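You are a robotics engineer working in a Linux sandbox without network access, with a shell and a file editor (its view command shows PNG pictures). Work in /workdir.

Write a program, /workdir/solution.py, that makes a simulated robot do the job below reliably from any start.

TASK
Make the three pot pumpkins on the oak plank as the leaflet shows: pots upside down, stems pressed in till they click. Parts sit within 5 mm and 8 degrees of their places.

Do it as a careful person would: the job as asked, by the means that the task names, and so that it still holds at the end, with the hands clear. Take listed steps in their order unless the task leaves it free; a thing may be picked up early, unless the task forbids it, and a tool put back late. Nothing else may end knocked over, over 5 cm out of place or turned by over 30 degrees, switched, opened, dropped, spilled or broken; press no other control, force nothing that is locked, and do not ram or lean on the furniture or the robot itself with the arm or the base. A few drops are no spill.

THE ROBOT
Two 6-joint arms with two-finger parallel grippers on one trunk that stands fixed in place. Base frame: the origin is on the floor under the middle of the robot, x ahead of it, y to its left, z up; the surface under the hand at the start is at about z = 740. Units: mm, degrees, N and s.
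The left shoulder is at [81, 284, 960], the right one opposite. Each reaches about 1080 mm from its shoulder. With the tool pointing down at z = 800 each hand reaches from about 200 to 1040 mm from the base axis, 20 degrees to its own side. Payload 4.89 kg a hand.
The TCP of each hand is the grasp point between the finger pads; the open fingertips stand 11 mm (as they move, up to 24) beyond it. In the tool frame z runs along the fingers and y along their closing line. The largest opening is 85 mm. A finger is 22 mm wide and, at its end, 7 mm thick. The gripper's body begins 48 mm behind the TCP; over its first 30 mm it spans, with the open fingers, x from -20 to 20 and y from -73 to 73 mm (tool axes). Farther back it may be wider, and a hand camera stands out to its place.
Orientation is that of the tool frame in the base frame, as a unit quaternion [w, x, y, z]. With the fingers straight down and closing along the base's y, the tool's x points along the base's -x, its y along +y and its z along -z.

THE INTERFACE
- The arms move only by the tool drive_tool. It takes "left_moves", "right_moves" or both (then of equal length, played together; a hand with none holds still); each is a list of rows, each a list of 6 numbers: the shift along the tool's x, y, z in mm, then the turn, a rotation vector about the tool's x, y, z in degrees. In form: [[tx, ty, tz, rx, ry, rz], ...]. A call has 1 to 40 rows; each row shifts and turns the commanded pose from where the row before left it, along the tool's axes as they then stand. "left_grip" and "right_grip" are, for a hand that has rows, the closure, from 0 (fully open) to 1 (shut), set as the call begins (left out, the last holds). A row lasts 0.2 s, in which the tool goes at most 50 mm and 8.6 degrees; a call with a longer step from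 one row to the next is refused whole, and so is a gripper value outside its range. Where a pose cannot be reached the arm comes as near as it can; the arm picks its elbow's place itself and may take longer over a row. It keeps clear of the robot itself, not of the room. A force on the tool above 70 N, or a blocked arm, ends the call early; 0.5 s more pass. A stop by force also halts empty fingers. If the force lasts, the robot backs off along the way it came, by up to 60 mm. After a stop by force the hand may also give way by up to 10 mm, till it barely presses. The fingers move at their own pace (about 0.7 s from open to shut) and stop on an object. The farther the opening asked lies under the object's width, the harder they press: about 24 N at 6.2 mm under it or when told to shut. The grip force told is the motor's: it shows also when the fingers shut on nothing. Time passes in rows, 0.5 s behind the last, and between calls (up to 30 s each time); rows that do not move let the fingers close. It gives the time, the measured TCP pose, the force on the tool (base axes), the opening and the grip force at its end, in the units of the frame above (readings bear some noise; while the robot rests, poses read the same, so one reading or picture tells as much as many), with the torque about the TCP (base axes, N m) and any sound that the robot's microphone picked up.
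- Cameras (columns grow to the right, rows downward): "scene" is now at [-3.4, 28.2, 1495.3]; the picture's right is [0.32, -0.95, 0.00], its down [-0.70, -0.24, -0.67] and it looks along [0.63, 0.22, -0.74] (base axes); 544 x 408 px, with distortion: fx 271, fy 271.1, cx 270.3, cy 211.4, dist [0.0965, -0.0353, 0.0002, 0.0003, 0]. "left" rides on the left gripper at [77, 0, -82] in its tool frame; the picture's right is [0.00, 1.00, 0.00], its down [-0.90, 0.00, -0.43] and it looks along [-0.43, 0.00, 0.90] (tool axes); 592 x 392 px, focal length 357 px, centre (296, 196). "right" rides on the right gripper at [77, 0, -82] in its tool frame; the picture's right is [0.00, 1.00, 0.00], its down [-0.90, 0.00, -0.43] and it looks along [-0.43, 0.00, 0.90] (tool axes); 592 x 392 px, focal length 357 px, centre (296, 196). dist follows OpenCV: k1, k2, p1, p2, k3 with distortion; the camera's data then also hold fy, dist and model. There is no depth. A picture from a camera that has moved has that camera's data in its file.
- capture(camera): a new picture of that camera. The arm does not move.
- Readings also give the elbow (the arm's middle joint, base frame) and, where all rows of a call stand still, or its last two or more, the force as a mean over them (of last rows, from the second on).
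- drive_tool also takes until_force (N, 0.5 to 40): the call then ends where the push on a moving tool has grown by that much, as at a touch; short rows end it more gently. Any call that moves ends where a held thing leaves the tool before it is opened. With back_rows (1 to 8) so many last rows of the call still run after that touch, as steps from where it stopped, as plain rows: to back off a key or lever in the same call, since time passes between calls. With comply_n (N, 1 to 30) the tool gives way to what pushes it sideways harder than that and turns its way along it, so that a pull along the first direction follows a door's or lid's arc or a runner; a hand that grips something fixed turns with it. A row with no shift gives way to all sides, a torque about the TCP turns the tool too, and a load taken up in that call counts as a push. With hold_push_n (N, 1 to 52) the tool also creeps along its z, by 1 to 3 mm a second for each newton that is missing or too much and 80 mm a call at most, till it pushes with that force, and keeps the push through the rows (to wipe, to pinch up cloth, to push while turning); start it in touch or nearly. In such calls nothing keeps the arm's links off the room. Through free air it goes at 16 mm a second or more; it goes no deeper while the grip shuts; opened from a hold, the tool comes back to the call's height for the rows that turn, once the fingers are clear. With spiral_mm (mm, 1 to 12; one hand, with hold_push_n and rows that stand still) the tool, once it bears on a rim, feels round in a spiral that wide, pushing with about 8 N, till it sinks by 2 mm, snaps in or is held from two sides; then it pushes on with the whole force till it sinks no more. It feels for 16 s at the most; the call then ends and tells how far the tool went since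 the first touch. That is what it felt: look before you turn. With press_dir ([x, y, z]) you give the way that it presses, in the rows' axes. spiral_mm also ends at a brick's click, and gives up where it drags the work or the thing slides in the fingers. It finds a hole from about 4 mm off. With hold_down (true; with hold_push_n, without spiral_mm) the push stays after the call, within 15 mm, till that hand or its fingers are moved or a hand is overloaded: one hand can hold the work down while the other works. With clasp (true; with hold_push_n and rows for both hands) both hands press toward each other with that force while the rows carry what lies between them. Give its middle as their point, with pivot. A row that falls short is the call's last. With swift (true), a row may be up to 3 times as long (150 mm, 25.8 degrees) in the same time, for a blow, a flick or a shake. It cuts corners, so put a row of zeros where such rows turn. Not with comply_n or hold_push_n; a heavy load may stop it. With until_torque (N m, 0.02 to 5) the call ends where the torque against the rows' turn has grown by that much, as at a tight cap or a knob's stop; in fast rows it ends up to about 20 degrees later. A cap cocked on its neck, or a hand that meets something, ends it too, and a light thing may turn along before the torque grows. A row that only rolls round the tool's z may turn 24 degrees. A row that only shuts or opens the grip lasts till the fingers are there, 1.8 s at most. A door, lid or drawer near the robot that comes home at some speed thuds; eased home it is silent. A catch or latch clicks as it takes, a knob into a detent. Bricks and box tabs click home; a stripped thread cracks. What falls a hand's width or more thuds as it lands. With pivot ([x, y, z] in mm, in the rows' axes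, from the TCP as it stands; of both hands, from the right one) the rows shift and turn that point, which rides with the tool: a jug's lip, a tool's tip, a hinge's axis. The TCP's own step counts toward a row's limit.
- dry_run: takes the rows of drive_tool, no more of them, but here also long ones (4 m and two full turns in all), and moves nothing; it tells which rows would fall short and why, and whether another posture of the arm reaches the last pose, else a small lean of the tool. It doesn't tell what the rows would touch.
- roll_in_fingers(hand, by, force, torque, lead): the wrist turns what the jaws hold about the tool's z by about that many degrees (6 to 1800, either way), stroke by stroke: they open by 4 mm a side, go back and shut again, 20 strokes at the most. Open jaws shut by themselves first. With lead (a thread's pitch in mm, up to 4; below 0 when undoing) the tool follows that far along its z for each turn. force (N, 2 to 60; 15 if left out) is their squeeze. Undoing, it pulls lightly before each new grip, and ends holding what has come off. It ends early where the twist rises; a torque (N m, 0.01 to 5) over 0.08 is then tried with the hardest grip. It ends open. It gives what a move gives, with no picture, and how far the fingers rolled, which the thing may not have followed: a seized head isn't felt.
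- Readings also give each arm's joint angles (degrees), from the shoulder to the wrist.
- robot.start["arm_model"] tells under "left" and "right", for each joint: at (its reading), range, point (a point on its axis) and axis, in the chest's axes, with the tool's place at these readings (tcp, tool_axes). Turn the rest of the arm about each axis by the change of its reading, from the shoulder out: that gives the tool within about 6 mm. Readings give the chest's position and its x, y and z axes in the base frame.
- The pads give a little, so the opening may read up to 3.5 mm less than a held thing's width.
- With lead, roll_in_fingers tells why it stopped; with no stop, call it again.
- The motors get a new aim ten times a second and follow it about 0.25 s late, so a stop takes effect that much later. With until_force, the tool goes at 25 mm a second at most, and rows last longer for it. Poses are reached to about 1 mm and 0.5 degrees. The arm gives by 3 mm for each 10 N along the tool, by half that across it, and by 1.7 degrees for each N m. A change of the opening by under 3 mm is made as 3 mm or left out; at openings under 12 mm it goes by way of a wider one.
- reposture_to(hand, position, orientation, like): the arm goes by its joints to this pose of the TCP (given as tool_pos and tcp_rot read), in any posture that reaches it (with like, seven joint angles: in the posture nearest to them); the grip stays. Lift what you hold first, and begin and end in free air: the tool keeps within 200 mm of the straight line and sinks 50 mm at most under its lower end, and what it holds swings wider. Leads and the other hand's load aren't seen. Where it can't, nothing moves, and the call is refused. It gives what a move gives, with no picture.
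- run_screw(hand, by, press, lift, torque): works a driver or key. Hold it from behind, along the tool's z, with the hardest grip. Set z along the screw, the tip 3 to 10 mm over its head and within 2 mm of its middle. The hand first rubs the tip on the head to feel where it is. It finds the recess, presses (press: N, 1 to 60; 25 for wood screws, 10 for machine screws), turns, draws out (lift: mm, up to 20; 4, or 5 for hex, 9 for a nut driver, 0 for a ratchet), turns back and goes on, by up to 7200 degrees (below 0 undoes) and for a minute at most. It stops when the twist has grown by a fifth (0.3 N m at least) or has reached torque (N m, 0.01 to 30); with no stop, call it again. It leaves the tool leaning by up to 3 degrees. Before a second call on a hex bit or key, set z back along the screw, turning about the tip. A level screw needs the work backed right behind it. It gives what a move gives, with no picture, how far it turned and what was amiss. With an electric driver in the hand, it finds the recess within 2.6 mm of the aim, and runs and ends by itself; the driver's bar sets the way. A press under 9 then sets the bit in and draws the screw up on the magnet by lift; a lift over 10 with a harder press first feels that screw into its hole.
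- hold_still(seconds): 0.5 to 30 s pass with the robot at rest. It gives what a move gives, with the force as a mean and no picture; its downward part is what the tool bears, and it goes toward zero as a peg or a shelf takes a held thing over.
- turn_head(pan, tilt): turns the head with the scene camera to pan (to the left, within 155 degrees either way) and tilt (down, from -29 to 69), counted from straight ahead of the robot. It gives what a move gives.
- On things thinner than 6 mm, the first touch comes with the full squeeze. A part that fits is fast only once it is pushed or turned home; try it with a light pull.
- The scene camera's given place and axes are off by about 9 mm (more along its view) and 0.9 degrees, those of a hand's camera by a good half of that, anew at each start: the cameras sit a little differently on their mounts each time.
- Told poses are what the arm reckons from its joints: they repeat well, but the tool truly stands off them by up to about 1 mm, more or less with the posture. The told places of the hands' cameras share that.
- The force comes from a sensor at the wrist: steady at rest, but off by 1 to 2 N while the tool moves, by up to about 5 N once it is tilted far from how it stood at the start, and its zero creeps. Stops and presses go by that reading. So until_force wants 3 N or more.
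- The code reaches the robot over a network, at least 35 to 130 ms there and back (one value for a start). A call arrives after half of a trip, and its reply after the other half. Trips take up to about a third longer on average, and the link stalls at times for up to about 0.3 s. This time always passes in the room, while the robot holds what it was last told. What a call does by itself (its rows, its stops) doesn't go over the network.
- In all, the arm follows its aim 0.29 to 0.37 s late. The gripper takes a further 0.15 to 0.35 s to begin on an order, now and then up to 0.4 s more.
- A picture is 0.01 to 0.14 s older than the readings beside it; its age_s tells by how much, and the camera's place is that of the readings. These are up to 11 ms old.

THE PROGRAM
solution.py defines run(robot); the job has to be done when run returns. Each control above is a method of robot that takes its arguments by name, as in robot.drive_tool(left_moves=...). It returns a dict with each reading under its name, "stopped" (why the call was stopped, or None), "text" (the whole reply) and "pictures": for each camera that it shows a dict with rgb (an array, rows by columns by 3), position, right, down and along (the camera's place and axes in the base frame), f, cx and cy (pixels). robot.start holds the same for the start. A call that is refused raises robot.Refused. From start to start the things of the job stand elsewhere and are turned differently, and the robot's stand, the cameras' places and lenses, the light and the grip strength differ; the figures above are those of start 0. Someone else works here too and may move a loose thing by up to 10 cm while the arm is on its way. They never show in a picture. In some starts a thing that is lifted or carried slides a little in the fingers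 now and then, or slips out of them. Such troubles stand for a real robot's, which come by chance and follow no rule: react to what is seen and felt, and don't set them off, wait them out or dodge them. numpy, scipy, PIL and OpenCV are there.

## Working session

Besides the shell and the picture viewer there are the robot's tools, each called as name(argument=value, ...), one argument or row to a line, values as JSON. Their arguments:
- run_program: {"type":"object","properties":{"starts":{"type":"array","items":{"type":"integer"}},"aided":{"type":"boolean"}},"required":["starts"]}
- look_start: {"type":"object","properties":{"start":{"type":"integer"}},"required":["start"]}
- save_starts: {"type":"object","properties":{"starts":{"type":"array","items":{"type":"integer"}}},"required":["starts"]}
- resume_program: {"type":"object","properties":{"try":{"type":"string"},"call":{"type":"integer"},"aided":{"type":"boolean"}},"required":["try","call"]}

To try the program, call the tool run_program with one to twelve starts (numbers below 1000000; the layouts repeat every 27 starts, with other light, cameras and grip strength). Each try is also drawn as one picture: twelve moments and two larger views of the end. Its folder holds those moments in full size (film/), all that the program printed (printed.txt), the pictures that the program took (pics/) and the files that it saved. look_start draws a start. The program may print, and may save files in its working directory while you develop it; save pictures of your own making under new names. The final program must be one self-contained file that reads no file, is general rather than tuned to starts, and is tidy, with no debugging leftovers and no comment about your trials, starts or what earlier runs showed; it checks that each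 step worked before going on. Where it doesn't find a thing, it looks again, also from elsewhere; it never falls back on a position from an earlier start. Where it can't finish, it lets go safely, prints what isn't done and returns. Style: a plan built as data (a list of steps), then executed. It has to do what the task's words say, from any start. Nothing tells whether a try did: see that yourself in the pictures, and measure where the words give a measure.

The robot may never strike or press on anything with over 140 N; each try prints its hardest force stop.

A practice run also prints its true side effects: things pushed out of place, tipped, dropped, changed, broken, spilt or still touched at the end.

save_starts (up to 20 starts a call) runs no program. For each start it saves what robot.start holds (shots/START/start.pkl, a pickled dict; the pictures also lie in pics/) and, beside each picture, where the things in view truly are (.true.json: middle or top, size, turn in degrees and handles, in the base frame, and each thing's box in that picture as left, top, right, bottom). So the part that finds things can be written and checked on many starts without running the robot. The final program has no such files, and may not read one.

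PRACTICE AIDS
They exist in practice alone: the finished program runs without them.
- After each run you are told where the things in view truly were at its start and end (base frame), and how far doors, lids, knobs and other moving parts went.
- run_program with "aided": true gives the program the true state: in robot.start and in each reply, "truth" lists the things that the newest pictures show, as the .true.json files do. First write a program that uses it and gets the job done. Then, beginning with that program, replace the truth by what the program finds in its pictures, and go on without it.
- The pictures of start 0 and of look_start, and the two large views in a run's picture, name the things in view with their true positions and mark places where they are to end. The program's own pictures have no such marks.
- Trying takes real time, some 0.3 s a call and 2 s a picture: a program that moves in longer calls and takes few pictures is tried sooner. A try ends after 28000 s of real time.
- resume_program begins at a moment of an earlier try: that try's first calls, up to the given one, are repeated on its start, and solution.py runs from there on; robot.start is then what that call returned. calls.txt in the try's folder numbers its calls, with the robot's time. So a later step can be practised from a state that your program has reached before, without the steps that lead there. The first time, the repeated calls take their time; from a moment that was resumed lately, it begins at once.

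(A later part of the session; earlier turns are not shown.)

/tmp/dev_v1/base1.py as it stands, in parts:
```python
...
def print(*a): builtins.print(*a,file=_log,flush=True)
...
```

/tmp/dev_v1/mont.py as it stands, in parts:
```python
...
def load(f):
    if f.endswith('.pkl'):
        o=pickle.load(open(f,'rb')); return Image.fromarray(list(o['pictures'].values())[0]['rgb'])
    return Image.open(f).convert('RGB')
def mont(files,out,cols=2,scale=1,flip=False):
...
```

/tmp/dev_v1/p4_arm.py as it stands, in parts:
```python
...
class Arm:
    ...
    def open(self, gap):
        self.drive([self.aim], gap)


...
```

run_program(
  starts=[133,135,137,138,139,140,141,142,143,144,145,146],
)

```text
start 133: the program ran to its end; ended at 1273 s after 512 calls; force stops 0; side effects: none; picture: runs/027_start133/film.png
truly, at the start (base frame, mm): oak display plank middle [798.0, 130.0, 752.0], turned -90.0 degrees; large pumpkin pot middle [625.0, 465.0, 790.0], turned -90.0 degrees; burlap collar middle [578.0, 45.0, 761.0], turned -90.0 degrees; green maple leaf middle [674.0, 45.0, 766.0], turned -90.0 degrees; middle pumpkin pot middle [625.0, 355.0, 784.0], turned -90.0 degrees; burlap collar middle [578.0, -45.0, 761.0], turned -90.0 degrees; yellow maple leaf middle [674.0, -45.0, 766.0], turned -90.0 degrees; little pumpkin pot middle [625.0, 258.0, 778.0], turned -90.0 degrees; burlap collar middle [578.0, -135.0, 761.0], turned -90.0 degrees; red maple leaf middle [674.0, -135.0, 766.0], turned -90.0 degrees; birch twig stem middle [718.0, -238.0, 758.0], turned -54.0 degrees; cork stem middle [506.0, -172.0, 753.0], turned -128.0 degrees; green knob stem middle [679.0, -307.0, 752.0], turned -109.0 degrees; pumpkin parts board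 middle [625.0, 130.0, 755.0], turned -90.0 degrees; pot pumpkin leaflet middle [952.0, 145.0, 860.0], turned -90.0 degrees; cabinet handle middle [805.0, 425.0, 758.0], turned -78.0 degrees
truly, at the end (base frame, mm): oak display plank middle [798.0, 130.0, 752.0], turned -90.0 degrees; large pumpkin pot middle [798.0, 228.0, 799.0], turned 152.0 degrees; burlap collar middle [798.0, 228.0, 844.0], turned 87.0 degrees; green maple leaf middle [785.0, 236.0, 851.0], turned 60.0 degrees; middle pumpkin pot middle [799.0, 120.0, 793.0], turned -104.0 degrees; burlap collar middle [799.0, 121.0, 832.0], turned 88.0 degrees; yellow maple leaf middle [784.0, 116.0, 839.0], turned 110.0 degrees; little pumpkin pot middle [799.0, 22.0, 787.0], turned -105.0 degrees; red maple leaf middle [786.0, 25.0, 827.0], turned 75.0 degrees; birch twig stem middle [798.0, 227.0, 863.0], turned -90.0 degrees; cork stem middle [799.0, 120.0, 848.0], turned 106.0 degrees; green knob stem middle [799.0, 22.0, 834.0], turned 143.0 degrees
truly, parts that move: glue gun trigger turns from 0 (shut) to 18 (open) degrees: -0 at the start, -0 to -0 on the way, -0 at the end
The three pumpkins are made.

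start 135: the program ran to its end; ended at 1167 s after 474 calls; force stops 0; side effects: none; picture: runs/027_start135/film.png
truly, at the start (base frame, mm): oak display plank middle [848.0, 180.0, 752.0], turned -90.0 degrees; large pumpkin pot middle [674.0, 566.0, 790.0], turned -90.0 degrees; burlap collar middle [625.0, 146.0, 761.0], turned -90.0 degrees; green maple leaf middle [721.0, 146.0, 766.0], turned -90.0 degrees; middle pumpkin pot middle [674.0, 456.0, 784.0], turned -90.0 degrees; burlap collar middle [625.0, 56.0, 761.0], turned -90.0 degrees; yellow maple leaf middle [721.0, 56.0, 766.0], turned -90.0 degrees; little pumpkin pot middle [673.0, 359.0, 778.0], turned -90.0 degrees; burlap collar middle [624.0, -34.0, 761.0], turned -90.0 degrees; red maple leaf middle [721.0, -34.0, 766.0], turned -90.0 degrees; birch twig stem middle [629.0, -156.0, 758.0], turned 60.0 degrees; cork stem middle [788.0, -131.0, 751.0], turned -157.0 degrees; green knob stem middle [782.0, -67.0, 752.0], turned -84.0 degrees; pumpkin parts board middle [672.0, 231.0, 755.0], turned -90.0 degrees; burlap square middle [867.0, -102.0, 741.0], its own corners [[805.0, -52.0, 740.0], [820.0, -161.0, 740.0], [928.0, -150.0, 741.0], [914.0, -42.0, 741.0]], 100% lying open; cabinet handle middle [855.0, 475.0, 758.0], turned -78.0 degrees
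truly, at the end (base frame, mm): oak display plank middle [848.0, 180.0, 752.0], turned -90.0 degrees; large pumpkin pot middle [849.0, 278.0, 799.0], turned 151.0 degrees; burlap collar middle [848.0, 278.0, 844.0], turned 88.0 degrees; green maple leaf middle [837.0, 285.0, 851.0], turned 60.0 degrees; middle pumpkin pot middle [851.0, 169.0, 793.0], turned -61.0 degrees; burlap collar middle [851.0, 169.0, 832.0], turned -88.0 degrees; yellow maple leaf middle [839.0, 164.0, 839.0], turned 115.0 degrees; little pumpkin pot middle [850.0, 73.0, 787.0], turned -93.0 degrees; burlap collar middle [850.0, 73.0, 820.0], turned -90.0 degrees; red maple leaf middle [835.0, 78.0, 827.0], turned 76.0 degrees; birch twig stem middle [849.0, 277.0, 863.0], turned -91.0 degrees; cork stem middle [851.0, 169.0, 848.0], turned -1.0 degrees; green knob stem middle [850.0, 73.0, 834.0], turned 108.0 degrees
truly, parts that move: glue gun switch slides from 0 (shut) to 12 (open) mm: 0 at the start, 0 to 0 on the way, 0 at the end; glue gun trigger turns from 0 (shut) to 18 (open) degrees: -0 at the start, -0 to -0 on the way, -0 at the end
The three pumpkins are made.

start 137: the program ran to its end; ended at 1201 s after 476 calls; force stops 0; side effects: none; picture: runs/027_start137/film.png
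truly, at the start (base frame, mm): oak display plank middle [798.0, 180.0, 752.0], turned -90.0 degrees; large pumpkin pot middle [609.0, 526.0, 790.0], turned -89.0 degrees; burlap collar middle [571.0, 105.0, 761.0], turned -89.0 degrees; green maple leaf middle [668.0, 107.0, 766.0], turned -89.0 degrees; middle pumpkin pot middle [611.0, 416.0, 784.0], turned -89.0 degrees; burlap collar middle [573.0, 15.0, 761.0], turned -89.0 degrees; yellow maple leaf middle [670.0, 17.0, 766.0], turned -89.0 degrees; little pumpkin pot middle [613.0, 319.0, 778.0], turned -89.0 degrees; burlap collar middle [575.0, -75.0, 761.0], turned -89.0 degrees; red maple leaf middle [672.0, -73.0, 766.0], turned -89.0 degrees; birch twig stem middle [513.0, -222.0, 749.0], turned 91.0 degrees; cork stem middle [607.0, -247.0, 751.0], turned 108.0 degrees; green knob stem middle [702.0, -284.0, 752.0], turned -129.0 degrees; pumpkin parts board middle [616.0, 191.0, 755.0], turned -89.0 degrees; pot pumpkin leaflet middle [952.0, 195.0, 860.0], turned -90.0 degrees; cabinet handle middle [805.0, 475.0, 758.0], turned -78.0 degrees
truly, at the end (base frame, mm): oak display plank middle [798.0, 180.0, 752.0], turned -90.0 degrees; large pumpkin pot middle [797.0, 277.0, 799.0], turned -135.0 degrees; burlap collar middle [798.0, 278.0, 844.0], turned -90.0 degrees; green maple leaf middle [784.0, 285.0, 851.0], turned 60.0 degrees; middle pumpkin pot middle [798.0, 168.0, 793.0], turned -69.0 degrees; burlap collar middle [797.0, 168.0, 832.0], turned -90.0 degrees; yellow maple leaf middle [782.0, 162.0, 839.0], turned 110.0 degrees; little pumpkin pot middle [798.0, 72.0, 787.0], turned -56.0 degrees; burlap collar middle [797.0, 72.0, 820.0], turned -90.0 degrees; red maple leaf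 middle [783.0, 75.0, 827.0], turned 75.0 degrees; birch twig stem middle [797.0, 276.0, 863.0], turned -90.0 degrees; cork stem middle [798.0, 168.0, 848.0], turned 73.0 degrees; green knob stem middle [798.0, 72.0, 834.0], turned 160.0 degrees
truly, parts that move: glue gun trigger turns from 0 (shut) to 18 (open) degrees: -0 at the start, -0 to -0 on the way, -0 at the end
The three pumpkins are made.

start 138: the program ran to its end; ended at 1183 s after 474 calls; force stops 0; side effects: none; picture: runs/027_start138/film.png
truly, at the start (base frame, mm): oak display plank middle [794.0, 90.0, 752.0], turned -91.0 degrees; large pumpkin pot middle [625.0, 415.0, 790.0], turned -90.0 degrees; burlap collar middle [578.0, -5.0, 761.0], turned -90.0 degrees; green maple leaf middle [674.0, -5.0, 766.0], turned -90.0 degrees; middle pumpkin pot middle [625.0, 305.0, 784.0], turned -90.0 degrees; burlap collar middle [578.0, -95.0, 761.0], turned -90.0 degrees; yellow maple leaf middle [674.0, -95.0, 766.0], turned -90.0 degrees; little pumpkin pot middle [625.0, 208.0, 778.0], turned -90.0 degrees; burlap collar middle [578.0, -185.0, 761.0], turned -90.0 degrees; red maple leaf middle [674.0, -185.0, 766.0], turned -90.0 degrees; birch twig stem middle [759.0, -154.0, 750.0], turned -18.0 degrees; cork stem middle [585.0, -369.0, 751.0], turned -88.0 degrees; green knob stem middle [532.0, -348.0, 752.0], turned 14.0 degrees; cabinet handle middle [805.0, 375.0, 758.0], turned -78.0 degrees; pumpkin parts board middle [625.0, 80.0, 755.0], turned -90.0 degrees; cabinet knob middle [915.0, 340.0, 756.0], turned -90.0 degrees
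truly, at the end (base frame, mm): oak display plank middle [794.0, 90.0, 752.0], turned -91.0 degrees; large pumpkin pot middle [796.0, 188.0, 799.0], turned -51.0 degrees; burlap collar middle [797.0, 189.0, 844.0], turned 88.0 degrees; green maple leaf middle [782.0, 196.0, 851.0], turned 59.0 degrees; middle pumpkin pot middle [794.0, 77.0, 793.0], turned -54.0 degrees; burlap collar middle [794.0, 77.0, 832.0], turned 89.0 degrees; yellow maple leaf middle [780.0, 72.0, 839.0], turned 109.0 degrees; little pumpkin pot middle [791.0, -15.0, 787.0], turned -128.0 degrees; burlap collar middle [791.0, -15.0, 820.0], turned 87.0 degrees; red maple leaf middle [778.0, -11.0, 827.0], turned 73.0 degrees; birch twig stem middle [796.0, 187.0, 863.0], turned -92.0 degrees; cork stem middle [794.0, 77.0, 848.0], turned 61.0 degrees; green knob stem middle [791.0, -15.0, 834.0], turned 163.0 degrees
truly, parts that move: glue gun trigger turns from 0 (shut) to 18 (open) degrees: -0 at the start, -0 to -0 on the way, -0 at the end
The three pumpkins are made.

start 139: the program ran to its end; ended at 1216 s after 501 calls; force stops 0; side effects: none; picture: runs/027_start139/film.png
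truly, at the start (base frame, mm): oak display plank middle [848.0, 180.0, 752.0], turned -90.0 degrees; large pumpkin pot middle [677.0, 501.0, 790.0], turned -91.0 degrees; burlap collar middle [623.0, 82.0, 761.0], turned -91.0 degrees; green maple leaf middle [719.0, 81.0, 766.0], turned -91.0 degrees; middle pumpkin pot middle [675.0, 391.0, 784.0], turned -91.0 degrees; burlap collar middle [621.0, -8.0, 761.0], turned -91.0 degrees; yellow maple leaf middle [718.0, -9.0, 766.0], turned -91.0 degrees; little pumpkin pot middle [673.0, 295.0, 778.0], turned -91.0 degrees; burlap collar middle [620.0, -98.0, 761.0], turned -91.0 degrees; red maple leaf middle [716.0, -99.0, 766.0], turned -91.0 degrees; birch twig stem middle [628.0, -247.0, 749.0], turned 92.0 degrees; cork stem middle [706.0, -152.0, 760.0], turned 80.0 degrees; green knob stem middle [817.0, -127.0, 752.0], turned -107.0 degrees; pumpkin parts board middle [671.0, 167.0, 755.0], turned -91.0 degrees; cabinet handle middle [855.0, 475.0, 758.0], turned -78.0 degrees
truly, at the end (base frame, mm): oak display plank middle [848.0, 180.0, 752.0], turned -90.0 degrees; large pumpkin pot middle [848.0, 277.0, 799.0], turned 143.0 degrees; burlap collar middle [849.0, 277.0, 844.0], turned 87.0 degrees; green maple leaf middle [835.0, 284.0, 851.0], turned 60.0 degrees; middle pumpkin pot middle [847.0, 167.0, 793.0], turned -87.0 degrees; burlap collar middle [847.0, 167.0, 832.0], turned -90.0 degrees; yellow maple leaf middle [832.0, 162.0, 839.0], turned 110.0 degrees; little pumpkin pot middle [847.0, 72.0, 787.0], turned -87.0 degrees; burlap collar middle [847.0, 72.0, 820.0], turned -91.0 degrees; red maple leaf middle [833.0, 76.0, 827.0], turned 76.0 degrees; birch twig stem middle [848.0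, 276.0, 863.0], turned -91.0 degrees; cork stem middle [847.0, 167.0, 848.0], turned 72.0 degrees; green knob stem middle [847.0, 72.0, 834.0], turned 111.0 degrees
truly, parts that move: glue gun trigger turns from 0 (shut) to 18 (open) degrees: -0 at the start, -0 to -0 on the way, -0 at the end
The three pumpkins are made.

start 140: the program ran to its end; ended at 1384 s after 561 calls; force stops 0; side effects: none; picture: runs/027_start140/film.png
truly, at the start (base frame, mm): oak display plank middle [998.0, 80.0, 752.0], turned -90.0 degrees; large pumpkin pot middle [825.0, 415.0, 790.0], turned -90.0 degrees; burlap collar middle [778.0, -5.0, 761.0], turned -90.0 degrees; green maple leaf middle [874.0, -5.0, 766.0], turned -90.0 degrees; middle pumpkin pot middle [825.0, 305.0, 784.0], turned -90.0 degrees; burlap collar middle [778.0, -95.0, 761.0], turned -90.0 degrees; yellow maple leaf middle [874.0, -95.0, 766.0], turned -90.0 degrees; little pumpkin pot middle [825.0, 208.0, 778.0], turned -90.0 degrees; burlap collar middle [778.0, -185.0, 761.0], turned -90.0 degrees; red maple leaf middle [874.0, -185.0, 766.0], turned -90.0 degrees; birch twig stem middle [729.0, -338.0, 749.0], turned 71.0 degrees; cork stem middle [933.0, -165.0, 751.0], turned -17.0 degrees; green knob stem middle [697.0, -53.0, 752.0], turned 157.0 degrees; burlap square middle [1017.0, -202.0, 741.0], its own corners [[955.0, -152.0, 740.0], [970.0, -261.0, 740.0], [1078.0, -250.0, 741.0], [1064.0, -142.0, 741.0]], 100% lying open
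truly, at the end (base frame, mm): oak display plank middle [998.0, 80.0, 752.0], turned -90.0 degrees; large pumpkin pot middle [999.0, 176.0, 799.0], turned -103.0 degrees; burlap collar middle [998.0, 176.0, 844.0], turned -90.0 degrees; green maple leaf middle [985.0, 182.0, 851.0], turned 60.0 degrees; middle pumpkin pot middle [998.0, 67.0, 793.0], turned -23.0 degrees; burlap collar middle [999.0, 67.0, 832.0], turned -89.0 degrees; yellow maple leaf middle [985.0, 62.0, 839.0], turned 110.0 degrees; little pumpkin pot middle [997.0, -29.0, 787.0], turned -4.0 degrees; burlap collar middle [997.0, -29.0, 820.0], turned -91.0 degrees; red maple leaf middle [983.0, -25.0, 827.0], turned 76.0 degrees; birch twig stem middle [998.0, 174.0, 863.0], turned -93.0 degrees; cork stem middle [998.0, 67.0, 848.0], turned 16.0 degrees; green knob stem middle [997.0, -29.0, 834.0], turned 155.0 degrees
truly, parts that move: glue gun switch slides from 0 (shut) to 12 (open) mm: 0 at the start, 0 to 0 on the way, 0 at the end; glue gun trigger turns from 0 (shut) to 18 (open) degrees: -0 at the start, -0 to -0 on the way, -0 at the end
The three pumpkins are made.

start 141: the program ran to its end; ended at 1417 s after 562 calls; force stops 0; side effects: none; picture: runs/027_start141/film.png
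truly, at the start (base frame, mm): oak display plank middle [793.0, 82.0, 752.0], turned -91.0 degrees; large pumpkin pot middle [616.0, 396.0, 790.0], turned -89.0 degrees; burlap collar middle [575.0, -25.0, 761.0], turned -89.0 degrees; green maple leaf middle [671.0, -23.0, 766.0], turned -89.0 degrees; middle pumpkin pot middle [617.0, 286.0, 784.0], turned -89.0 degrees; burlap collar middle [576.0, -115.0, 761.0], turned -89.0 degrees; yellow maple leaf middle [673.0, -113.0, 766.0], turned -89.0 degrees; little pumpkin pot middle [619.0, 189.0, 778.0], turned -89.0 degrees; burlap collar middle [578.0, -205.0, 761.0], turned -89.0 degrees; red maple leaf middle [674.0, -203.0, 766.0], turned -89.0 degrees; birch twig stem middle [753.0, -182.0, 750.0], turned -56.0 degrees; cork stem middle [739.0, -239.0, 751.0], turned 169.0 degrees; green knob stem middle [677.0, -385.0, 752.0], turned -113.0 degrees; pumpkin parts board middle [621.0, 61.0, 755.0], turned -89.0 degrees; burlap square middle [817.0, -202.0, 741.0], its own corners [[755.0, -152.0, 740.0], [770.0, -261.0, 740.0], [878.0, -250.0, 741.0], [864.0, -142.0, 741.0]], 100% lying open
truly, at the end (base frame, mm): oak display plank middle [793.0, 82.0, 752.0], turned -91.0 degrees; large pumpkin pot middle [794.0, 179.0, 799.0], turned 29.0 degrees; burlap collar middle [794.0, 180.0, 844.0], turned 89.0 degrees; green maple leaf middle [780.0, 186.0, 851.0], turned 60.0 degrees; middle pumpkin pot middle [790.0, 70.0, 793.0], turned -102.0 degrees; burlap collar middle [789.0, 70.0, 832.0], turned -91.0 degrees; yellow maple leaf middle [776.0, 65.0, 839.0], turned 106.0 degrees; little pumpkin pot middle [792.0, -26.0, 787.0], turned -145.0 degrees; burlap collar middle [793.0, -27.0, 820.0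], turned -91.0 degrees; red maple leaf middle [778.0, -22.0, 827.0], turned 74.0 degrees; birch twig stem middle [795.0, 178.0, 863.0], turned -66.0 degrees; cork stem middle [790.0, 70.0, 848.0], turned 121.0 degrees; green knob stem middle [792.0, -26.0, 834.0], turned 164.0 degrees
Stopped: the birch stem did not come to sit in its place.
Not done: birch stem.

start 142: the program ran to its end; ended at 1171 s after 481 calls; force stops 0; side effects: none; picture: runs/027_start142/film.png
truly, at the start (base frame, mm): oak display plank middle [948.0, 230.0, 752.0], turned -90.0 degrees; large pumpkin pot middle [783.0, 573.0, 790.0], turned -92.0 degrees; burlap collar middle [721.0, 155.0, 761.0], turned -92.0 degrees; green maple leaf middle [817.0, 152.0, 766.0], turned -92.0 degrees; middle pumpkin pot middle [779.0, 463.0, 784.0], turned -92.0 degrees; burlap collar middle [717.0, 65.0, 761.0], turned -92.0 degrees; yellow maple leaf middle [814.0, 62.0, 766.0], turned -92.0 degrees; little pumpkin pot middle [775.0, 366.0, 778.0], turned -92.0 degrees; burlap collar middle [714.0, -25.0, 761.0], turned -92.0 degrees; red maple leaf middle [811.0, -28.0, 766.0], turned -92.0 degrees; birch twig stem middle [835.0, -176.0, 749.0], turned 87.0 degrees; cork stem middle [678.0, -154.0, 758.0], turned 12.0 degrees; green knob stem middle [894.0, -70.0, 752.0], turned -19.0 degrees; pumpkin parts board middle [771.0, 238.0, 755.0], turned -92.0 degrees
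truly, at the end (base frame, mm): oak display plank middle [948.0, 230.0, 752.0], turned -90.0 degrees; large pumpkin pot middle [949.0, 327.0, 799.0], turned -52.0 degrees; burlap collar middle [949.0, 328.0, 844.0], turned 90.0 degrees; green maple leaf middle [937.0, 334.0, 851.0], turned 60.0 degrees; middle pumpkin pot middle [948.0, 218.0, 793.0], turned -27.0 degrees; burlap collar middle [948.0, 218.0, 832.0], turned 90.0 degrees; yellow maple leaf middle [935.0, 212.0, 839.0], turned 110.0 degrees; little pumpkin pot middle [949.0, 121.0, 787.0], turned -88.0 degrees; burlap collar middle [949.0, 120.0, 820.0], turned -91.0 degrees; red maple leaf middle [935.0, 125.0, 827.0], turned 75.0 degrees; birch twig stem middle [949.0, 326.0, 863.0], turned -90.0 degrees; cork stem middle [948.0, 218.0, 848.0], turned 127.0 degrees; green knob stem middle [949.0, 121.0, 834.0], turned 160.0 degrees
truly, parts that move: glue gun trigger turns from 0 (shut) to 18 (open) degrees: -0 at the start, -0 to -0 on the way, -0 at the end; glue gun switch slides from 0 (shut) to 12 (open) mm: 0 at the start, 0 to 0 on the way, 0 at the end
The three pumpkins are made.

start 143: the program ran to its end; ended at 2112 s after 769 calls; force stops 0; side effects: none; picture: runs/027_start143/film.png
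truly, at the start (base frame, mm): oak display plank middle [948.0, 280.0, 752.0], turned -90.0 degrees; large pumpkin pot middle [753.0, 649.0, 790.0], turned -90.0 degrees; burlap collar middle [705.0, 230.0, 761.0], turned -90.0 degrees; green maple leaf middle [801.0, 229.0, 766.0], turned -90.0 degrees; middle pumpkin pot middle [752.0, 539.0, 784.0], turned -90.0 degrees; burlap collar middle [704.0, 140.0, 761.0], turned -90.0 degrees; yellow maple leaf middle [801.0, 139.0, 766.0], turned -90.0 degrees; little pumpkin pot middle [752.0, 442.0, 778.0], turned -90.0 degrees; burlap collar middle [704.0, 50.0, 761.0], turned -90.0 degrees; red maple leaf middle [801.0, 49.0, 766.0], turned -90.0 degrees; birch twig stem middle [666.0, -100.0, 749.0], turned 22.0 degrees; cork stem middle [837.0, -156.0, 751.0], turned 154.0 degrees; green knob stem middle [868.0, 2.0, 752.0], turned 101.0 degrees; pumpkin parts board middle [752.0, 314.0, 755.0], turned -90.0 degrees
truly, at the end (base frame, mm): oak display plank middle [948.0, 280.0, 752.0], turned -90.0 degrees; large pumpkin pot middle [948.0, 380.0, 799.0], turned 28.0 degrees; burlap collar middle [947.0, 379.0, 844.0], turned 90.0 degrees; green maple leaf middle [935.0, 387.0, 851.0], turned 60.0 degrees; middle pumpkin pot middle [949.0, 266.0, 793.0], turned -62.0 degrees; burlap collar middle [949.0, 267.0, 832.0], turned 90.0 degrees; yellow maple leaf middle [936.0, 262.0, 839.0], turned 110.0 degrees; little pumpkin pot middle [949.0, 170.0, 787.0], turned -27.0 degrees; red maple leaf middle [935.0, 172.0, 827.0], turned 76.0 degrees; birch twig stem middle [948.0, 378.0, 863.0], turned -91.0 degrees; cork stem middle [691.0, -35.0, 780.0], turned -154.0 degrees; green knob stem middle [949.0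, 170.0, 834.0], turned 111.0 degrees
truly, parts that move: glue gun trigger turns from 0 (shut) to 18 (open) degrees: -0 at the start, -0 to -0 on the way, -0 at the end; glue gun switch slides from 0 (shut) to 12 (open) mm: 0 at the start, 0 to 0 on the way, 0 at the end
Stopped: the cork stem was not found.
Not done: cork stem.

start 144: the program ran to its end; ended at 1166 s after 496 calls; force stops 0; side effects: none; picture: runs/027_start144/film.png
truly, at the start (base frame, mm): oak display plank middle [848.0, 180.0, 752.0], turned -90.0 degrees; large pumpkin pot middle [661.0, 517.0, 790.0], turned -89.0 degrees; burlap collar middle [621.0, 96.0, 761.0], turned -89.0 degrees; green maple leaf middle [717.0, 98.0, 766.0], turned -89.0 degrees; middle pumpkin pot middle [663.0, 407.0, 784.0], turned -89.0 degrees; burlap collar middle [623.0, 6.0, 761.0], turned -89.0 degrees; yellow maple leaf middle [719.0, 8.0, 766.0], turned -89.0 degrees; little pumpkin pot middle [664.0, 310.0, 778.0], turned -89.0 degrees; burlap collar middle [624.0, -84.0, 761.0], turned -89.0 degrees; red maple leaf middle [721.0, -82.0, 766.0], turned -89.0 degrees; birch twig stem middle [765.0, -243.0, 749.0], turned 51.0 degrees; cork stem middle [705.0, -266.0, 751.0], turned 50.0 degrees; green knob stem middle [575.0, -239.0, 752.0], turned -164.0 degrees; pumpkin parts board middle [666.0, 182.0, 755.0], turned -89.0 degrees; burlap square middle [867.0, -102.0, 741.0], its own corners [[805.0, -52.0, 740.0], [820.0, -161.0, 740.0], [928.0, -150.0, 741.0], [914.0, -42.0, 741.0]], 100% lying open; cabinet handle middle [855.0, 475.0, 758.0], turned -78.0 degrees
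truly, at the end (base frame, mm): oak display plank middle [848.0, 180.0, 752.0], turned -90.0 degrees; large pumpkin pot middle [848.0, 276.0, 799.0], turned 177.0 degrees; burlap collar middle [848.0, 276.0, 844.0], turned 90.0 degrees; green maple leaf middle [834.0, 284.0, 851.0], turned 60.0 degrees; middle pumpkin pot middle [848.0, 167.0, 793.0], turned -75.0 degrees; burlap collar middle [848.0, 167.0, 832.0], turned 89.0 degrees; yellow maple leaf middle [835.0, 161.0, 839.0], turned 109.0 degrees; little pumpkin pot middle [849.0, 71.0, 787.0], turned -84.0 degrees; burlap collar middle [850.0, 71.0, 820.0], turned -90.0 degrees; red maple leaf middle [834.0, 75.0, 827.0], turned 75.0 degrees; birch twig stem middle [848.0, 275.0, 863.0], turned -70.0 degrees; cork stem middle [848.0, 167.0, 848.0], turned 89.0 degrees; green knob stem middle [849.0, 71.0, 834.0], turned 166.0 degrees
truly, parts that move: glue gun switch slides from 0 (shut) to 12 (open) mm: 0 at the start, 0 to 0 on the way, 0 at the end; glue gun trigger turns from 0 (shut) to 18 (open) degrees: -0 at the start, -0 to -0 on the way, -0 at the end
Stopped: the birch stem did not come to sit in its place.
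Not done: birch stem.

start 145: the program ran to its end; ended at 1313 s after 528 calls; force stops 0; side effects: none; picture: runs/027_start145/film.png
truly, at the start (base frame, mm): oak display plank middle [898.0, 230.0, 752.0], turned -90.0 degrees; large pumpkin pot middle [711.0, 572.0, 790.0], turned -89.0 degrees; burlap collar middle [672.0, 152.0, 761.0], turned -89.0 degrees; green maple leaf middle [768.0, 153.0, 766.0], turned -89.0 degrees; middle pumpkin pot middle [713.0, 462.0, 784.0], turned -89.0 degrees; burlap collar middle [673.0, 62.0, 761.0], turned -89.0 degrees; yellow maple leaf middle [770.0, 63.0, 766.0], turned -89.0 degrees; little pumpkin pot middle [715.0, 365.0, 778.0], turned -89.0 degrees; burlap collar middle [675.0, -28.0, 761.0], turned -89.0 degrees; red maple leaf middle [772.0, -27.0, 766.0], turned -89.0 degrees; birch twig stem middle [682.0, -179.0, 749.0], turned -46.0 degrees; cork stem middle [625.0, -197.0, 751.0], turned 131.0 degrees; green knob stem middle [796.0, -234.0, 752.0], turned -19.0 degrees; pumpkin parts board middle [717.0, 237.0, 755.0], turned -89.0 degrees; cabinet handle middle [905.0, 525.0, 758.0], turned -78.0 degrees; burlap square middle [917.0, -52.0, 741.0], its own corners [[855.0, -2.0, 740.0], [870.0, -111.0, 740.0], [978.0, -100.0, 741.0], [964.0, 8.0, 741.0]], 100% lying open
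truly, at the end (base frame, mm): oak display plank middle [898.0, 230.0, 752.0], turned -90.0 degrees; large pumpkin pot middle [898.0, 326.0, 799.0], turned 159.0 degrees; burlap collar middle [898.0, 327.0, 844.0], turned 30.0 degrees; green maple leaf middle [886.0, 333.0, 851.0], turned 60.0 degrees; middle pumpkin pot middle [897.0, 218.0, 793.0], turned -156.0 degrees; burlap collar middle [897.0, 218.0, 832.0], turned 88.0 degrees; yellow maple leaf middle [884.0, 212.0, 839.0], turned 110.0 degrees; little pumpkin pot middle [897.0, 122.0, 787.0], turned -53.0 degrees; burlap collar middle [898.0, 123.0, 820.0], turned -90.0 degrees; red maple leaf middle [884.0, 128.0, 827.0], turned 75.0 degrees; birch twig stem middle [898.0, 325.0, 863.0], turned -91.0 degrees; cork stem middle [897.0, 218.0, 848.0], turned 63.0 degrees; green knob stem middle [897.0, 122.0, 834.0], turned -136.0 degrees
truly, parts that move: glue gun trigger turns from 0 (shut) to 18 (open) degrees: -0 at the start, -0 to -0 on the way, -0 at the end
The three pumpkins are made.

start 146: the program ran to its end; ended at 1150 s after 475 calls; force stops 0; side effects: none; picture: runs/027_start146/film.png
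truly, at the start (base frame, mm): oak display plank middle [898.0, 130.0, 752.0], turned -90.0 degrees; large pumpkin pot middle [725.0, 465.0, 790.0], turned -90.0 degrees; burlap collar middle [678.0, 45.0, 761.0], turned -90.0 degrees; green maple leaf middle [774.0, 45.0, 766.0], turned -90.0 degrees; middle pumpkin pot middle [725.0, 355.0, 784.0], turned -90.0 degrees; burlap collar middle [678.0, -45.0, 761.0], turned -90.0 degrees; yellow maple leaf middle [774.0, -45.0, 766.0], turned -90.0 degrees; little pumpkin pot middle [725.0, 258.0, 778.0], turned -90.0 degrees; burlap collar middle [678.0, -135.0, 761.0], turned -90.0 degrees; red maple leaf middle [774.0, -135.0, 766.0], turned -90.0 degrees; birch twig stem middle [589.0, -38.0, 749.0], turned -108.0 degrees; cork stem middle [609.0, -191.0, 751.0], turned -155.0 degrees; green knob stem middle [873.0, -93.0, 752.0], turned 17.0 degrees; burlap square middle [918.0, -153.0, 741.0], its own corners [[856.0, -104.0, 740.0], [871.0, -212.0, 740.0], [980.0, -201.0, 741.0], [964.0, -93.0, 741.0]], 100% lying open; pumpkin parts board middle [725.0, 130.0, 755.0], turned -90.0 degrees; cabinet handle middle [905.0, 425.0, 758.0], turned -78.0 degrees
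truly, at the end (base frame, mm): oak display plank middle [898.0, 130.0, 752.0], turned -90.0 degrees; large pumpkin pot middle [897.0, 230.0, 799.0], turned -151.0 degrees; green maple leaf middle [884.0, 238.0, 851.0], turned 60.0 degrees; middle pumpkin pot middle [897.0, 118.0, 793.0], turned -79.0 degrees; yellow maple leaf middle [883.0, 112.0, 839.0], turned 110.0 degrees; little pumpkin pot middle [898.0, 22.0, 787.0], turned -120.0 degrees; burlap collar middle [898.0, 23.0, 820.0], turned -90.0 degrees; red maple leaf middle [885.0, 25.0, 827.0], turned 76.0 degrees; birch twig stem middle [897.0, 229.0, 863.0], turned -92.0 degrees; cork stem middle [897.0, 118.0, 848.0], turned 47.0 degrees; green knob stem middle [898.0, 22.0, 834.0], turned 178.0 degrees
truly, parts that move: glue gun trigger turns from 0 (shut) to 18 (open) degrees: -0 at the start, -0 to -0 on the way, -0 at the end
The three pumpkins are made.
```

```bash
cd /workdir; for s in 141 143 144; do ls runs/027_start$s; ls runs/027_start$s/pics | wc -l; done; head -c 1500 runs/027_start141/calls.txt; echo; cat dev/d_notes.py; cat dev/lv.sh; ls dev
```

```text
calls.txt
film
film.png
pics
printed.txt
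solution.py
374
calls.txt
film
film.png
pics
printed.txt
solution.py
582
calls.txt
film
film.png
pics
printed.txt
solution.py
328
1 3.2 s drive_tool
2 6.2 s drive_tool
3 6.3 s capture
4 10.5 s drive_tool
5 13.1 s drive_tool
6 13.2 s capture
7 39.3 s drive_tool
8 39.4 s capture
9 42.5 s drive_tool
10 42.6 s capture
11 45.5 s drive_tool
12 45.6 s capture
13 48.8 s drive_tool
14 48.9 s capture
15 53.0 s drive_tool
16 53.1 s capture
17 60.8 s drive_tool
18 60.9 s capture
19 64.9 s drive_tool
20 65.0 s capture
21 68.7 s drive_tool
22 68.8 s capture
23 77.2 s drive_tool
24 80.7 s drive_tool
25 80.8 s capture
26 84.3 s drive_tool
27 84.4 s capture
28 87.6 s drive_tool
29 87.7 s capture
30 90.1 s drive_tool
31 90.2 s capture
32 95.5 s drive_tool
33 95.6 s capture
34 102.9 s drive_tool
35 103.0 s capture
36 108.9 s drive_tool
37 109.0 s capture
38 116.3 s drive_tool
39 116.4 s capture
40 150.2 s drive_tool
41 150.3 s capture
42 154.0 s drive_tool
43 154.1 s capture
44 160.0 s drive_tool
45 162.8 s drive_tool
46 162.9 s capture
47 164.6 s drive_tool
48 165.6 s drive_tool
49 169.1 s drive_tool
50 170.5 s drive_tool
51 172.5 s drive_tool
52 172.6 s capture
53 180.4 s drive_tool
54 180.6 s capture
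55 181.9 s drive_tool
56 185.4 s drive_tool
57 186.7 s drive_tool
58 188.9 s drive_tool
59 192.0 s drive_tool
60 192.1 s capture
61 196.3 s drive_tool
62 196.4 s capture
63 200.5 s drive_tool
64 200.6 s capture
65 201.7 s drive_tool
66 202.7 s drive_tool
67 206.2 s drive_tool
68 208.5 s drive_tool
69 210.2 s drive_tool
70 210.3 s capture
71 216.8 s drive_tool
72 217.0 s capture
73 223.6 s drive_tool
74 223.7 s capture
75 2

import pickle, time, builtins
np.set_printoptions(precision=1, suppress=True, linewidth=200)
_LOG = open('log.txt', 'w')
_T = {'truth': {}, 'calls': 0, 't0': time.time()}
def note(*a): builtins.print(*a, file=_LOG, flush=True)
_TN={'plank':'oak display plank','board':'pumpkin parts board','large pot':'large pumpkin pot','middle pot':'middle pumpkin pot','little pot':'little pumpkin pot','green leaf':'green maple leaf','yellow leaf':'yellow maple leaf','red leaf':'red maple leaf','birch stem':'birch twig stem','cork stem':'cork stem','knob stem':'green knob stem'}
def note_fit(what, thing, r, change=None):
    s = f"{what} {thing.name} m={r.merit:.2f} e={r.edges:.2f} n={r.points}"
    if r.pose is not None:
        c = apply(r.pose, thing.shape.box.mean(0) + (1.2 * X if 'birch' in thing.name else 0)); s += f" at {c} tilt {angle(r.pose[:3,2],Z):.0f} yaw {heading(r.pose[:,0]):.0f}"
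        ts = _T['truth'].get(_TN.get(thing.name, 'burlap collar'))
        if ts:
            t = min(ts, key=lambda t: norm(c - t['centre'])); s += f" ERR {c - t['centre']} true tilt {t['tilt']} yaw {t['yaw']}"
    if change is not None: s += f" change {untwist(change)}"
    note(s)
def note_drive(arm, way, options):
    o = arm.reading; h = arm.name
    extra = [l for l in o['text'].split('\n') if not l.startswith(('left', 'right', 'clock', 'chest', 'head', 'stopped', 'truth'))]
    note(f"  d{_T['calls']} t={o['clock']} {h[0]} n={len(way)-1} to {way[-1][:3,3]} err {np.array(o[h+'_tool_pos'])-way[-1][:3,3]} F {o[h+'_contact_force']} gap {o[h+'_finger_gap']} {o[h+'_grasp_force']}",
         {k[-5:]: round(v, 2) if isinstance(v, float) else v for k, v in options.items()}, (o['stopped'] or '')[:90], extra or '')
def note_view(bench, view):
    n = _T['views'] = _T.get('views', -1) + 1; o = _T['capture']
    for t in o.get('truth') or []: _T['truth'][t['name']] = [t] if t['name'] != 'burlap collar' else [u for u in o['truth'] if u['name'] == t['name']]
    pickle.dump(dict(picture=o['pictures'][view.arm.name], arm=view.arm.name, gap=view.gap, tool=view.tool, truth=o.get('truth'), correction=view.arm.correction, cast=view.arm.cast,
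                     held=view.arm.held and view.arm.held.name, grip=view.arm.grip, poses={k: t.pose for k, t in bench.things.items()}), open(f'v{n:03d}.pkl', 'wb'))
    note(f"  v{n} call {_T['calls']} real {time.time()-_T['t0']:.0f}")
class Counted:
    def __init__(s, robot): s.r = robot; s.start = robot.start; s.Refused = robot.Refused
    def __getattr__(s, k):
        def call(**a):
            o = getattr(s.r, k)(**a); _T['calls'] += 1; _T[k] = o
            return o
        return call
#!/bin/bash
# lv.sh run start firstview lastview [d]
sed -n "/^  v$3 /,/^  v$(($4+1)) /p" /workdir/runs/$1_start$2/log.txt | grep -v "^    try" | if [ "$5" = d ]; then cat; else grep -v "^  d[0-9]" ; fi | awk '/^  v[0-9]/{v=$1;next}{print (v?v" ":"")$0; v=""}' | sed -E 's/np.float64//g; s/ +/ /g; s/\[ /[/g; s/ \]/]/g; s/true tilt/T/; s/stopped in row/STOP/; s/the force on the tool changed by as much.*//; s/'"'"'//g' | cut -c1-170
base0.py
base1.py
build.sh
chroma.pkl
d_notes.py
drop.py
e1.py
e2.py
e3.py
ev.py
fake.py
he.pkl
he.py
ideal.py
kin.py
lay0.pkl
lay13.pkl
lay16.pkl
lay19.pkl
lay21.pkl
lay22.pkl
lay23.pkl
lay25.pkl
lay26.pkl
lay4.pkl
lay5.pkl
lay7.pkl
leaf2.py
leaf3.py
leaf_all.py
lg.sh
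lib.py
lib2.py
ln.sh
lv.sh
meas.py
mkres.py
mont.py
ov.py
p1_geo.py
p2a_hand.py
p2b_kit.py
p3_fit.py
p3b_calib.py
p4_arm.py
p5_bench.py
p6_plan.py
p7_work.py
res.py
shapefit.py
sv.py
t1.py
t10.py
t11.py
t12.py
t13.py
t14.py
t15.py
t16.py
t17.py
t18.py
t19.py
t2.py
t20.py
t21.py
t22.py
t23.py
t24.py
t25.py
t26.py
t27.py
t28.py
t29.py
t3.py
t30.py
t31.py
t32.py
t33.py
t34.py
t35.py
t4.py
t40.py
t41.py
t42.py
t43.py
t5.py
t6.py
t7.py
t8.py
t9.py
tidy.py
twig.npy
twig.py
va.py
```

```bash
cd /workdir; cat dev/mont.py; ls runs/027_start144/pics | tail -20; cat runs/027_start144/pics/$(ls runs/027_start144/pics | grep json | tail -1); echo; awk '{printf "%s:%s%s ", $1, $2, ($4=="capture"?"C":"")}' runs/027_start144/calls.txt | tr ' ' '\n' | tail -190 | tr '\n' ' '; cat dev/ov.py; cat dev/t35.py
```

```text
import sys,pickle
from PIL import Image, ImageDraw
import numpy as np
def load(f):
    if f.endswith('.pkl'):
        o=pickle.load(open(f,'rb')); return Image.fromarray(list(o['pictures'].values())[0]['rgb'])
    return Image.open(f).convert('RGB')
def mont(files,out,cols=2,scale=1,flip=False):
    ims=[load(f) for f in files]
    if flip: ims=[m.rotate(180) for m in ims]
    ims=[m.resize((int(m.width*scale),int(m.height*scale)),Image.LANCZOS) for m in ims]
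    w=max(m.width for m in ims);h=max(m.height for m in ims)
    W=Image.new('RGB',(w*cols,h*((len(ims)+cols-1)//cols)))
    for i,m in enumerate(ims):
        ImageDraw.Draw(m).text((3,3),files[i].split('/')[-1],fill=(255,255,0))
        W.paste(m,((i%cols)*w,(i//cols)*h))
    W.save(out)
if __name__=='__main__':
    mont(sys.argv[5:],sys.argv[1],int(sys.argv[2]),float(sys.argv[3]),sys.argv[4]=='f')
511_left.json
511_left.png
513_left.json
513_left.png
515_left.json
515_left.png
518_right.json
518_right.png
520_right.json
520_right.png
522_right.json
522_right.png
528_right.json
528_right.png
531_right.json
531_right.png
543_right.json
543_right.png
545_right.json
545_right.png
{"position": [793.1, -25.7, 988.3], "right": [-0.8647, 0.5024, 0.0009], "down": [0.3825, 0.6572, 0.6495], "along": [0.3257, 0.5619, -0.7603], "f": 357.2, "cx": 296.0, "cy": 196.0, "age_s": 0.034}
307:729.6C 308:734.0 309:734.1C 310:738.2 311:738.2C 312:746.2 313:746.2C 314:747.7 315:748.6 316:752.0 317:753.9 318:755.5 319:755.6C 320:762.9 321:764.8 322:764.8C 323:767.9 324:767.9C 325:769.0 326:772.4 327:773.8 328:775.9 329:778.0 330:778.0C 331:782.2 332:782.2C 333:786.8 334:786.9C 335:788.4 336:789.2 337:792.7 338:794.7 339:796.4 340:796.4C 341:798.7 342:798.7C 343:799.7 344:803.0 345:804.2 346:806.3 347:808.6 348:808.6C 349:812.8 350:812.8C 351:817.1 352:817.1C 353:821.2 354:821.3C 355:825.8 356:825.9C 357:830.0 358:830.0C 359:833.5 360:838.0 361:838.0C 362:841.6 363:841.6C 364:845.1 365:845.2C 366:848.7 367:848.8C 368:863.1 369:868.4 370:868.4C 371:870.0 372:870.8 373:874.3 374:875.8 375:877.5 376:877.5C 377:888.2 378:888.2C 379:889.3 380:894.2 381:895.5 382:897.5 383:902.5 384:906.9 385:907.0C 386:910.5 387:910.6C 388:914.0 389:914.1C 390:917.6 391:917.7C 392:931.6 393:936.5 394:936.5C 395:938.2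 396:939.1 397:942.5 398:943.8 399:945.4 400:945.5C 401:953.2 402:955.0 403:955.1C 404:960.4 405:965.3 406:966.6 407:967.8 408:969.1 409:970.3 410:971.6 411:972.8 412:974.9 413:977.2 414:977.2C 415:980.7 416:980.8C 417:984.3 418:984.4C 419:987.9 420:988.0C 421:1002.7 422:1002.7C 423:1006.9 424:1006.9C 425:1011.4 426:1011.5C 427:1015.6 428:1015.7C 429:1019.5 430:1022.5 431:1022.6C 432:1026.7 433:1026.8C 434:1033.3 435:1033.3C 436:1034.9 437:1035.7 438:1039.2 439:1040.4 440:1042.3 441:1042.3C 442:1050.1 443:1051.9 444:1052.0C 445:1053.0 446:1057.7 447:1058.9 448:1060.2 449:1061.4 450:1062.7 451:1063.9 452:1065.6 453:1067.6 454:1073.6 455:1077.2 456:1077.3C 457:1081.4 458:1081.5C 459:1085.9 460:1085.9C 461:1090.1 462:1090.1C 463:1094.5 464:1094.6C 465:1098.7 466:1098.8C 467:1103.0 468:1106.0 469:1106.1C 470:1110.2 471:1110.2C 472:1116.3 473:1116.3C 474:1117.9 475:1118.7 476:1122.2 477:1124.2 478:1126.1 479:1126.1C 480:1133.3 481:1135.2 482:1135.2C 483:1136.2 484:1140.9 485:1142.2 486:1143.4 487:1144.7 488:1145.9 489:1147.2 490:1148.8 491:1150.9 492:1157.1 493:1157.2C 494:1160.7 495:1160.8C 496:1166.0 # ov.py run:start:view:thing ...  overlay of the believed pose (held or placed)
exec(open('dev/lib2.py').read())
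import sys
ims=[]; full='-f' in sys.argv
for a in sys.argv[1:]:
    if a[0]=='-': continue
    run,st,n,k=a.split(':'); b,arm,v=restore(f'runs/{run}_start{st}',int(n)); th=[t for t in b.things.values() if t.name.startswith(k)][0]
    T=v.tool@arm.grip if arm.held is th else th.pose
    sol=b.placed(th)+([(arm.held.shape,v.tool@arm.grip)] if arm.held not in (None,th) else [])
    if T is None: im=v.rgb.copy()
    elif full:
        im=v.rgb.copy()
        for p in v.outline(th.shape,T,sol,4)[1]: cv2.circle(im,tuple(np.int32(p*16)),14,(0,255,255),-1,cv2.LINE_AA,4)
    else: im=overlay(v,[(th.shape,T)],size=400,pad=30,solids=sol,step=2.5)
    if T is not None:
        print(a,'agree',round(agreement(th.kind,T,[v],sol),2),[(c,len(ch),round(float(norm(np.median(ch,0))),2),round(heading(np.median(ch,0)))) for c,p in th.kind.colours for ch in [sample(v.tints[...,:2].copy(),v.project(apply(T,p)))[v.sees(apply(T,p),sol)]] if len(ch)])
    cv2.putText(im,a,(4,14),0,.45,(255,0,255)); ims.append(im)
sheet(ims,2 if full else 3)
# colours of the parts in logged survey views, with a fresh cast
exec(open('dev/lib2.py').read())
import sys
def note(*a): pass
def castof(d,h):
    for f in sorted(glob.glob(d+'/v*.pkl')):
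        o=pickle.load(open(f,'rb'))
        if o['arm']==h: a=DA(h); a.tool=np.eye(4); View(o['picture'],a); return a.cast
for d in sys.argv[1:]:
    L=open(d+'/log.txt').read(); n=int(re.findall(r'\n  v(\d+)',L[:L.index('stock board')])[-1])
    b,arm,v=restore(d,n+1); V,arms=loadrun(d,range(2,n+1))
    for h in arms: arms[h].correction=twist(np.array(re.search(r'calibrated %s \[(.*?)\]'%h,L)[1].split(),float))
    V=list(V.values())
    for t in b.things.values():
        if t.kind.grasps: t.pose=None
    b.take_stock.__func__; b.find=lambda t: print('MISSING',t.name)
    out=[]
    def note_fit(w,t,r): out.append(f"{t.name[:3]}{t.name.split()[-1][0]} {r.merit:.2f}/{r.edges:.2f}")
    b.take_stock(V); print(d,' '.join(out),flush=True)
    for t in b.things.values():
        if 'stem' in t.name and t.pose is not None:
            print('  ',t.name,t.middle.round(1),[round(agreement(t.kind,t.pose,[v]),2) for v in V[-8:]])
```

```bash
cd /workdir; cat > dev/pm.py <<'EOF'
# pm.py run start c0 c1 [cols scale] : montage of pictures by call number
import sys,glob,os,json
sys.path.insert(0,'dev'); from mont import *
def pics(d):
    calls=[(int(l.split()[0]),float(l.split()[1])) for l in open(d+'/calls.txt') if 'capture' in l]
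    fs=sorted(f for f in glob.glob(d+'/pics/*.png') if not os.path.basename(f).startswith('000'))
    assert len(fs)==len(calls),(len(fs),len(calls))
    return [(c,t,f) for (c,t),f in zip(calls,fs)]
if __name__=='__main__':
    d=f'runs/{sys.argv[1]}_start{sys.argv[2]}'; a,b=int(sys.argv[3]),int(sys.argv[4])
    sel=[p for p in pics(d) if a<=p[0]<=b]
    for c,t,f in sel: j=json.load(open(f[:-3]+'json')); print(c,t,f.split('/')[-1],j['position'],j['along'])
    mont([f for _,_,f in sel],'/tmp/m.png',int(sys.argv[5]) if len(sys.argv)>5 else 3,float(sys.argv[6]) if len(sys.argv)>6 else 1)
EOF
python3 dev/pm.py 027 144 360 420 4 0.8
```

```text
361 838.0 405_right.png [826.4, -185.8, 920.6] [-0.3618, -0.3557, -0.8617]
363 841.6 407_right.png [707.2, -184.2, 920.3] [0.3573, -0.3624, -0.8607]
365 845.2 409_right.png [707.7, -302.0, 920.6] [0.3585, 0.3629, -0.8601]
367 848.8 411_right.png [823.7, -301.4, 920.7] [-0.3541, 0.3573, -0.8643]
370 868.4 414_left.png [672.0, -127.8, 855.9] [0.4943, -0.6099, -0.6194]
376 877.5 421_left.png [687.4, -147.0, 837.9] [0.4994, -0.6202, -0.6051]
378 888.2 423_left.png [600.2, -117.3, 938.4] [0.1121, -0.5512, -0.8268]
385 907.0 430_right.png [670.9, -109.5, 952.8] [-0.3604, -0.3601, -0.8605]
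387 910.6 432_right.png [554.7, -109.8, 952.4] [0.3578, -0.3616, -0.861]
389 914.1 434_right.png [554.4, -227.2, 953.4] [0.3536, 0.3573, -0.8645]
391 917.7 436_right.png [670.5, -227.1, 951.0] [-0.3547, 0.365, -0.8608]
394 936.5 440_left.png [609.0, -92.3, 944.2] [0.0056, -0.4301, -0.9028]
400 945.5 446_left.png [610.4, -92.6, 918.9] [0.0049, -0.43, -0.9028]
403 955.1 449_left.png [849.0, 354.4, 995.2] [-0.0072, -0.4496, -0.8932]
414 977.2 460_left.png [903.9, 335.0, 1033.4] [-0.3555, -0.3544, -0.8649]
416 980.8 463_left.png [788.8, 334.8, 1031.3] [0.3546, -0.3572, -0.8641]
418 984.4 465_left.png [788.7, 219.5, 1032.5] [0.3586, 0.3521, -0.8646]
420 988.0 467_left.png [905.1, 218.4, 1031.9] [-0.3567, 0.3648, -0.8601]
```

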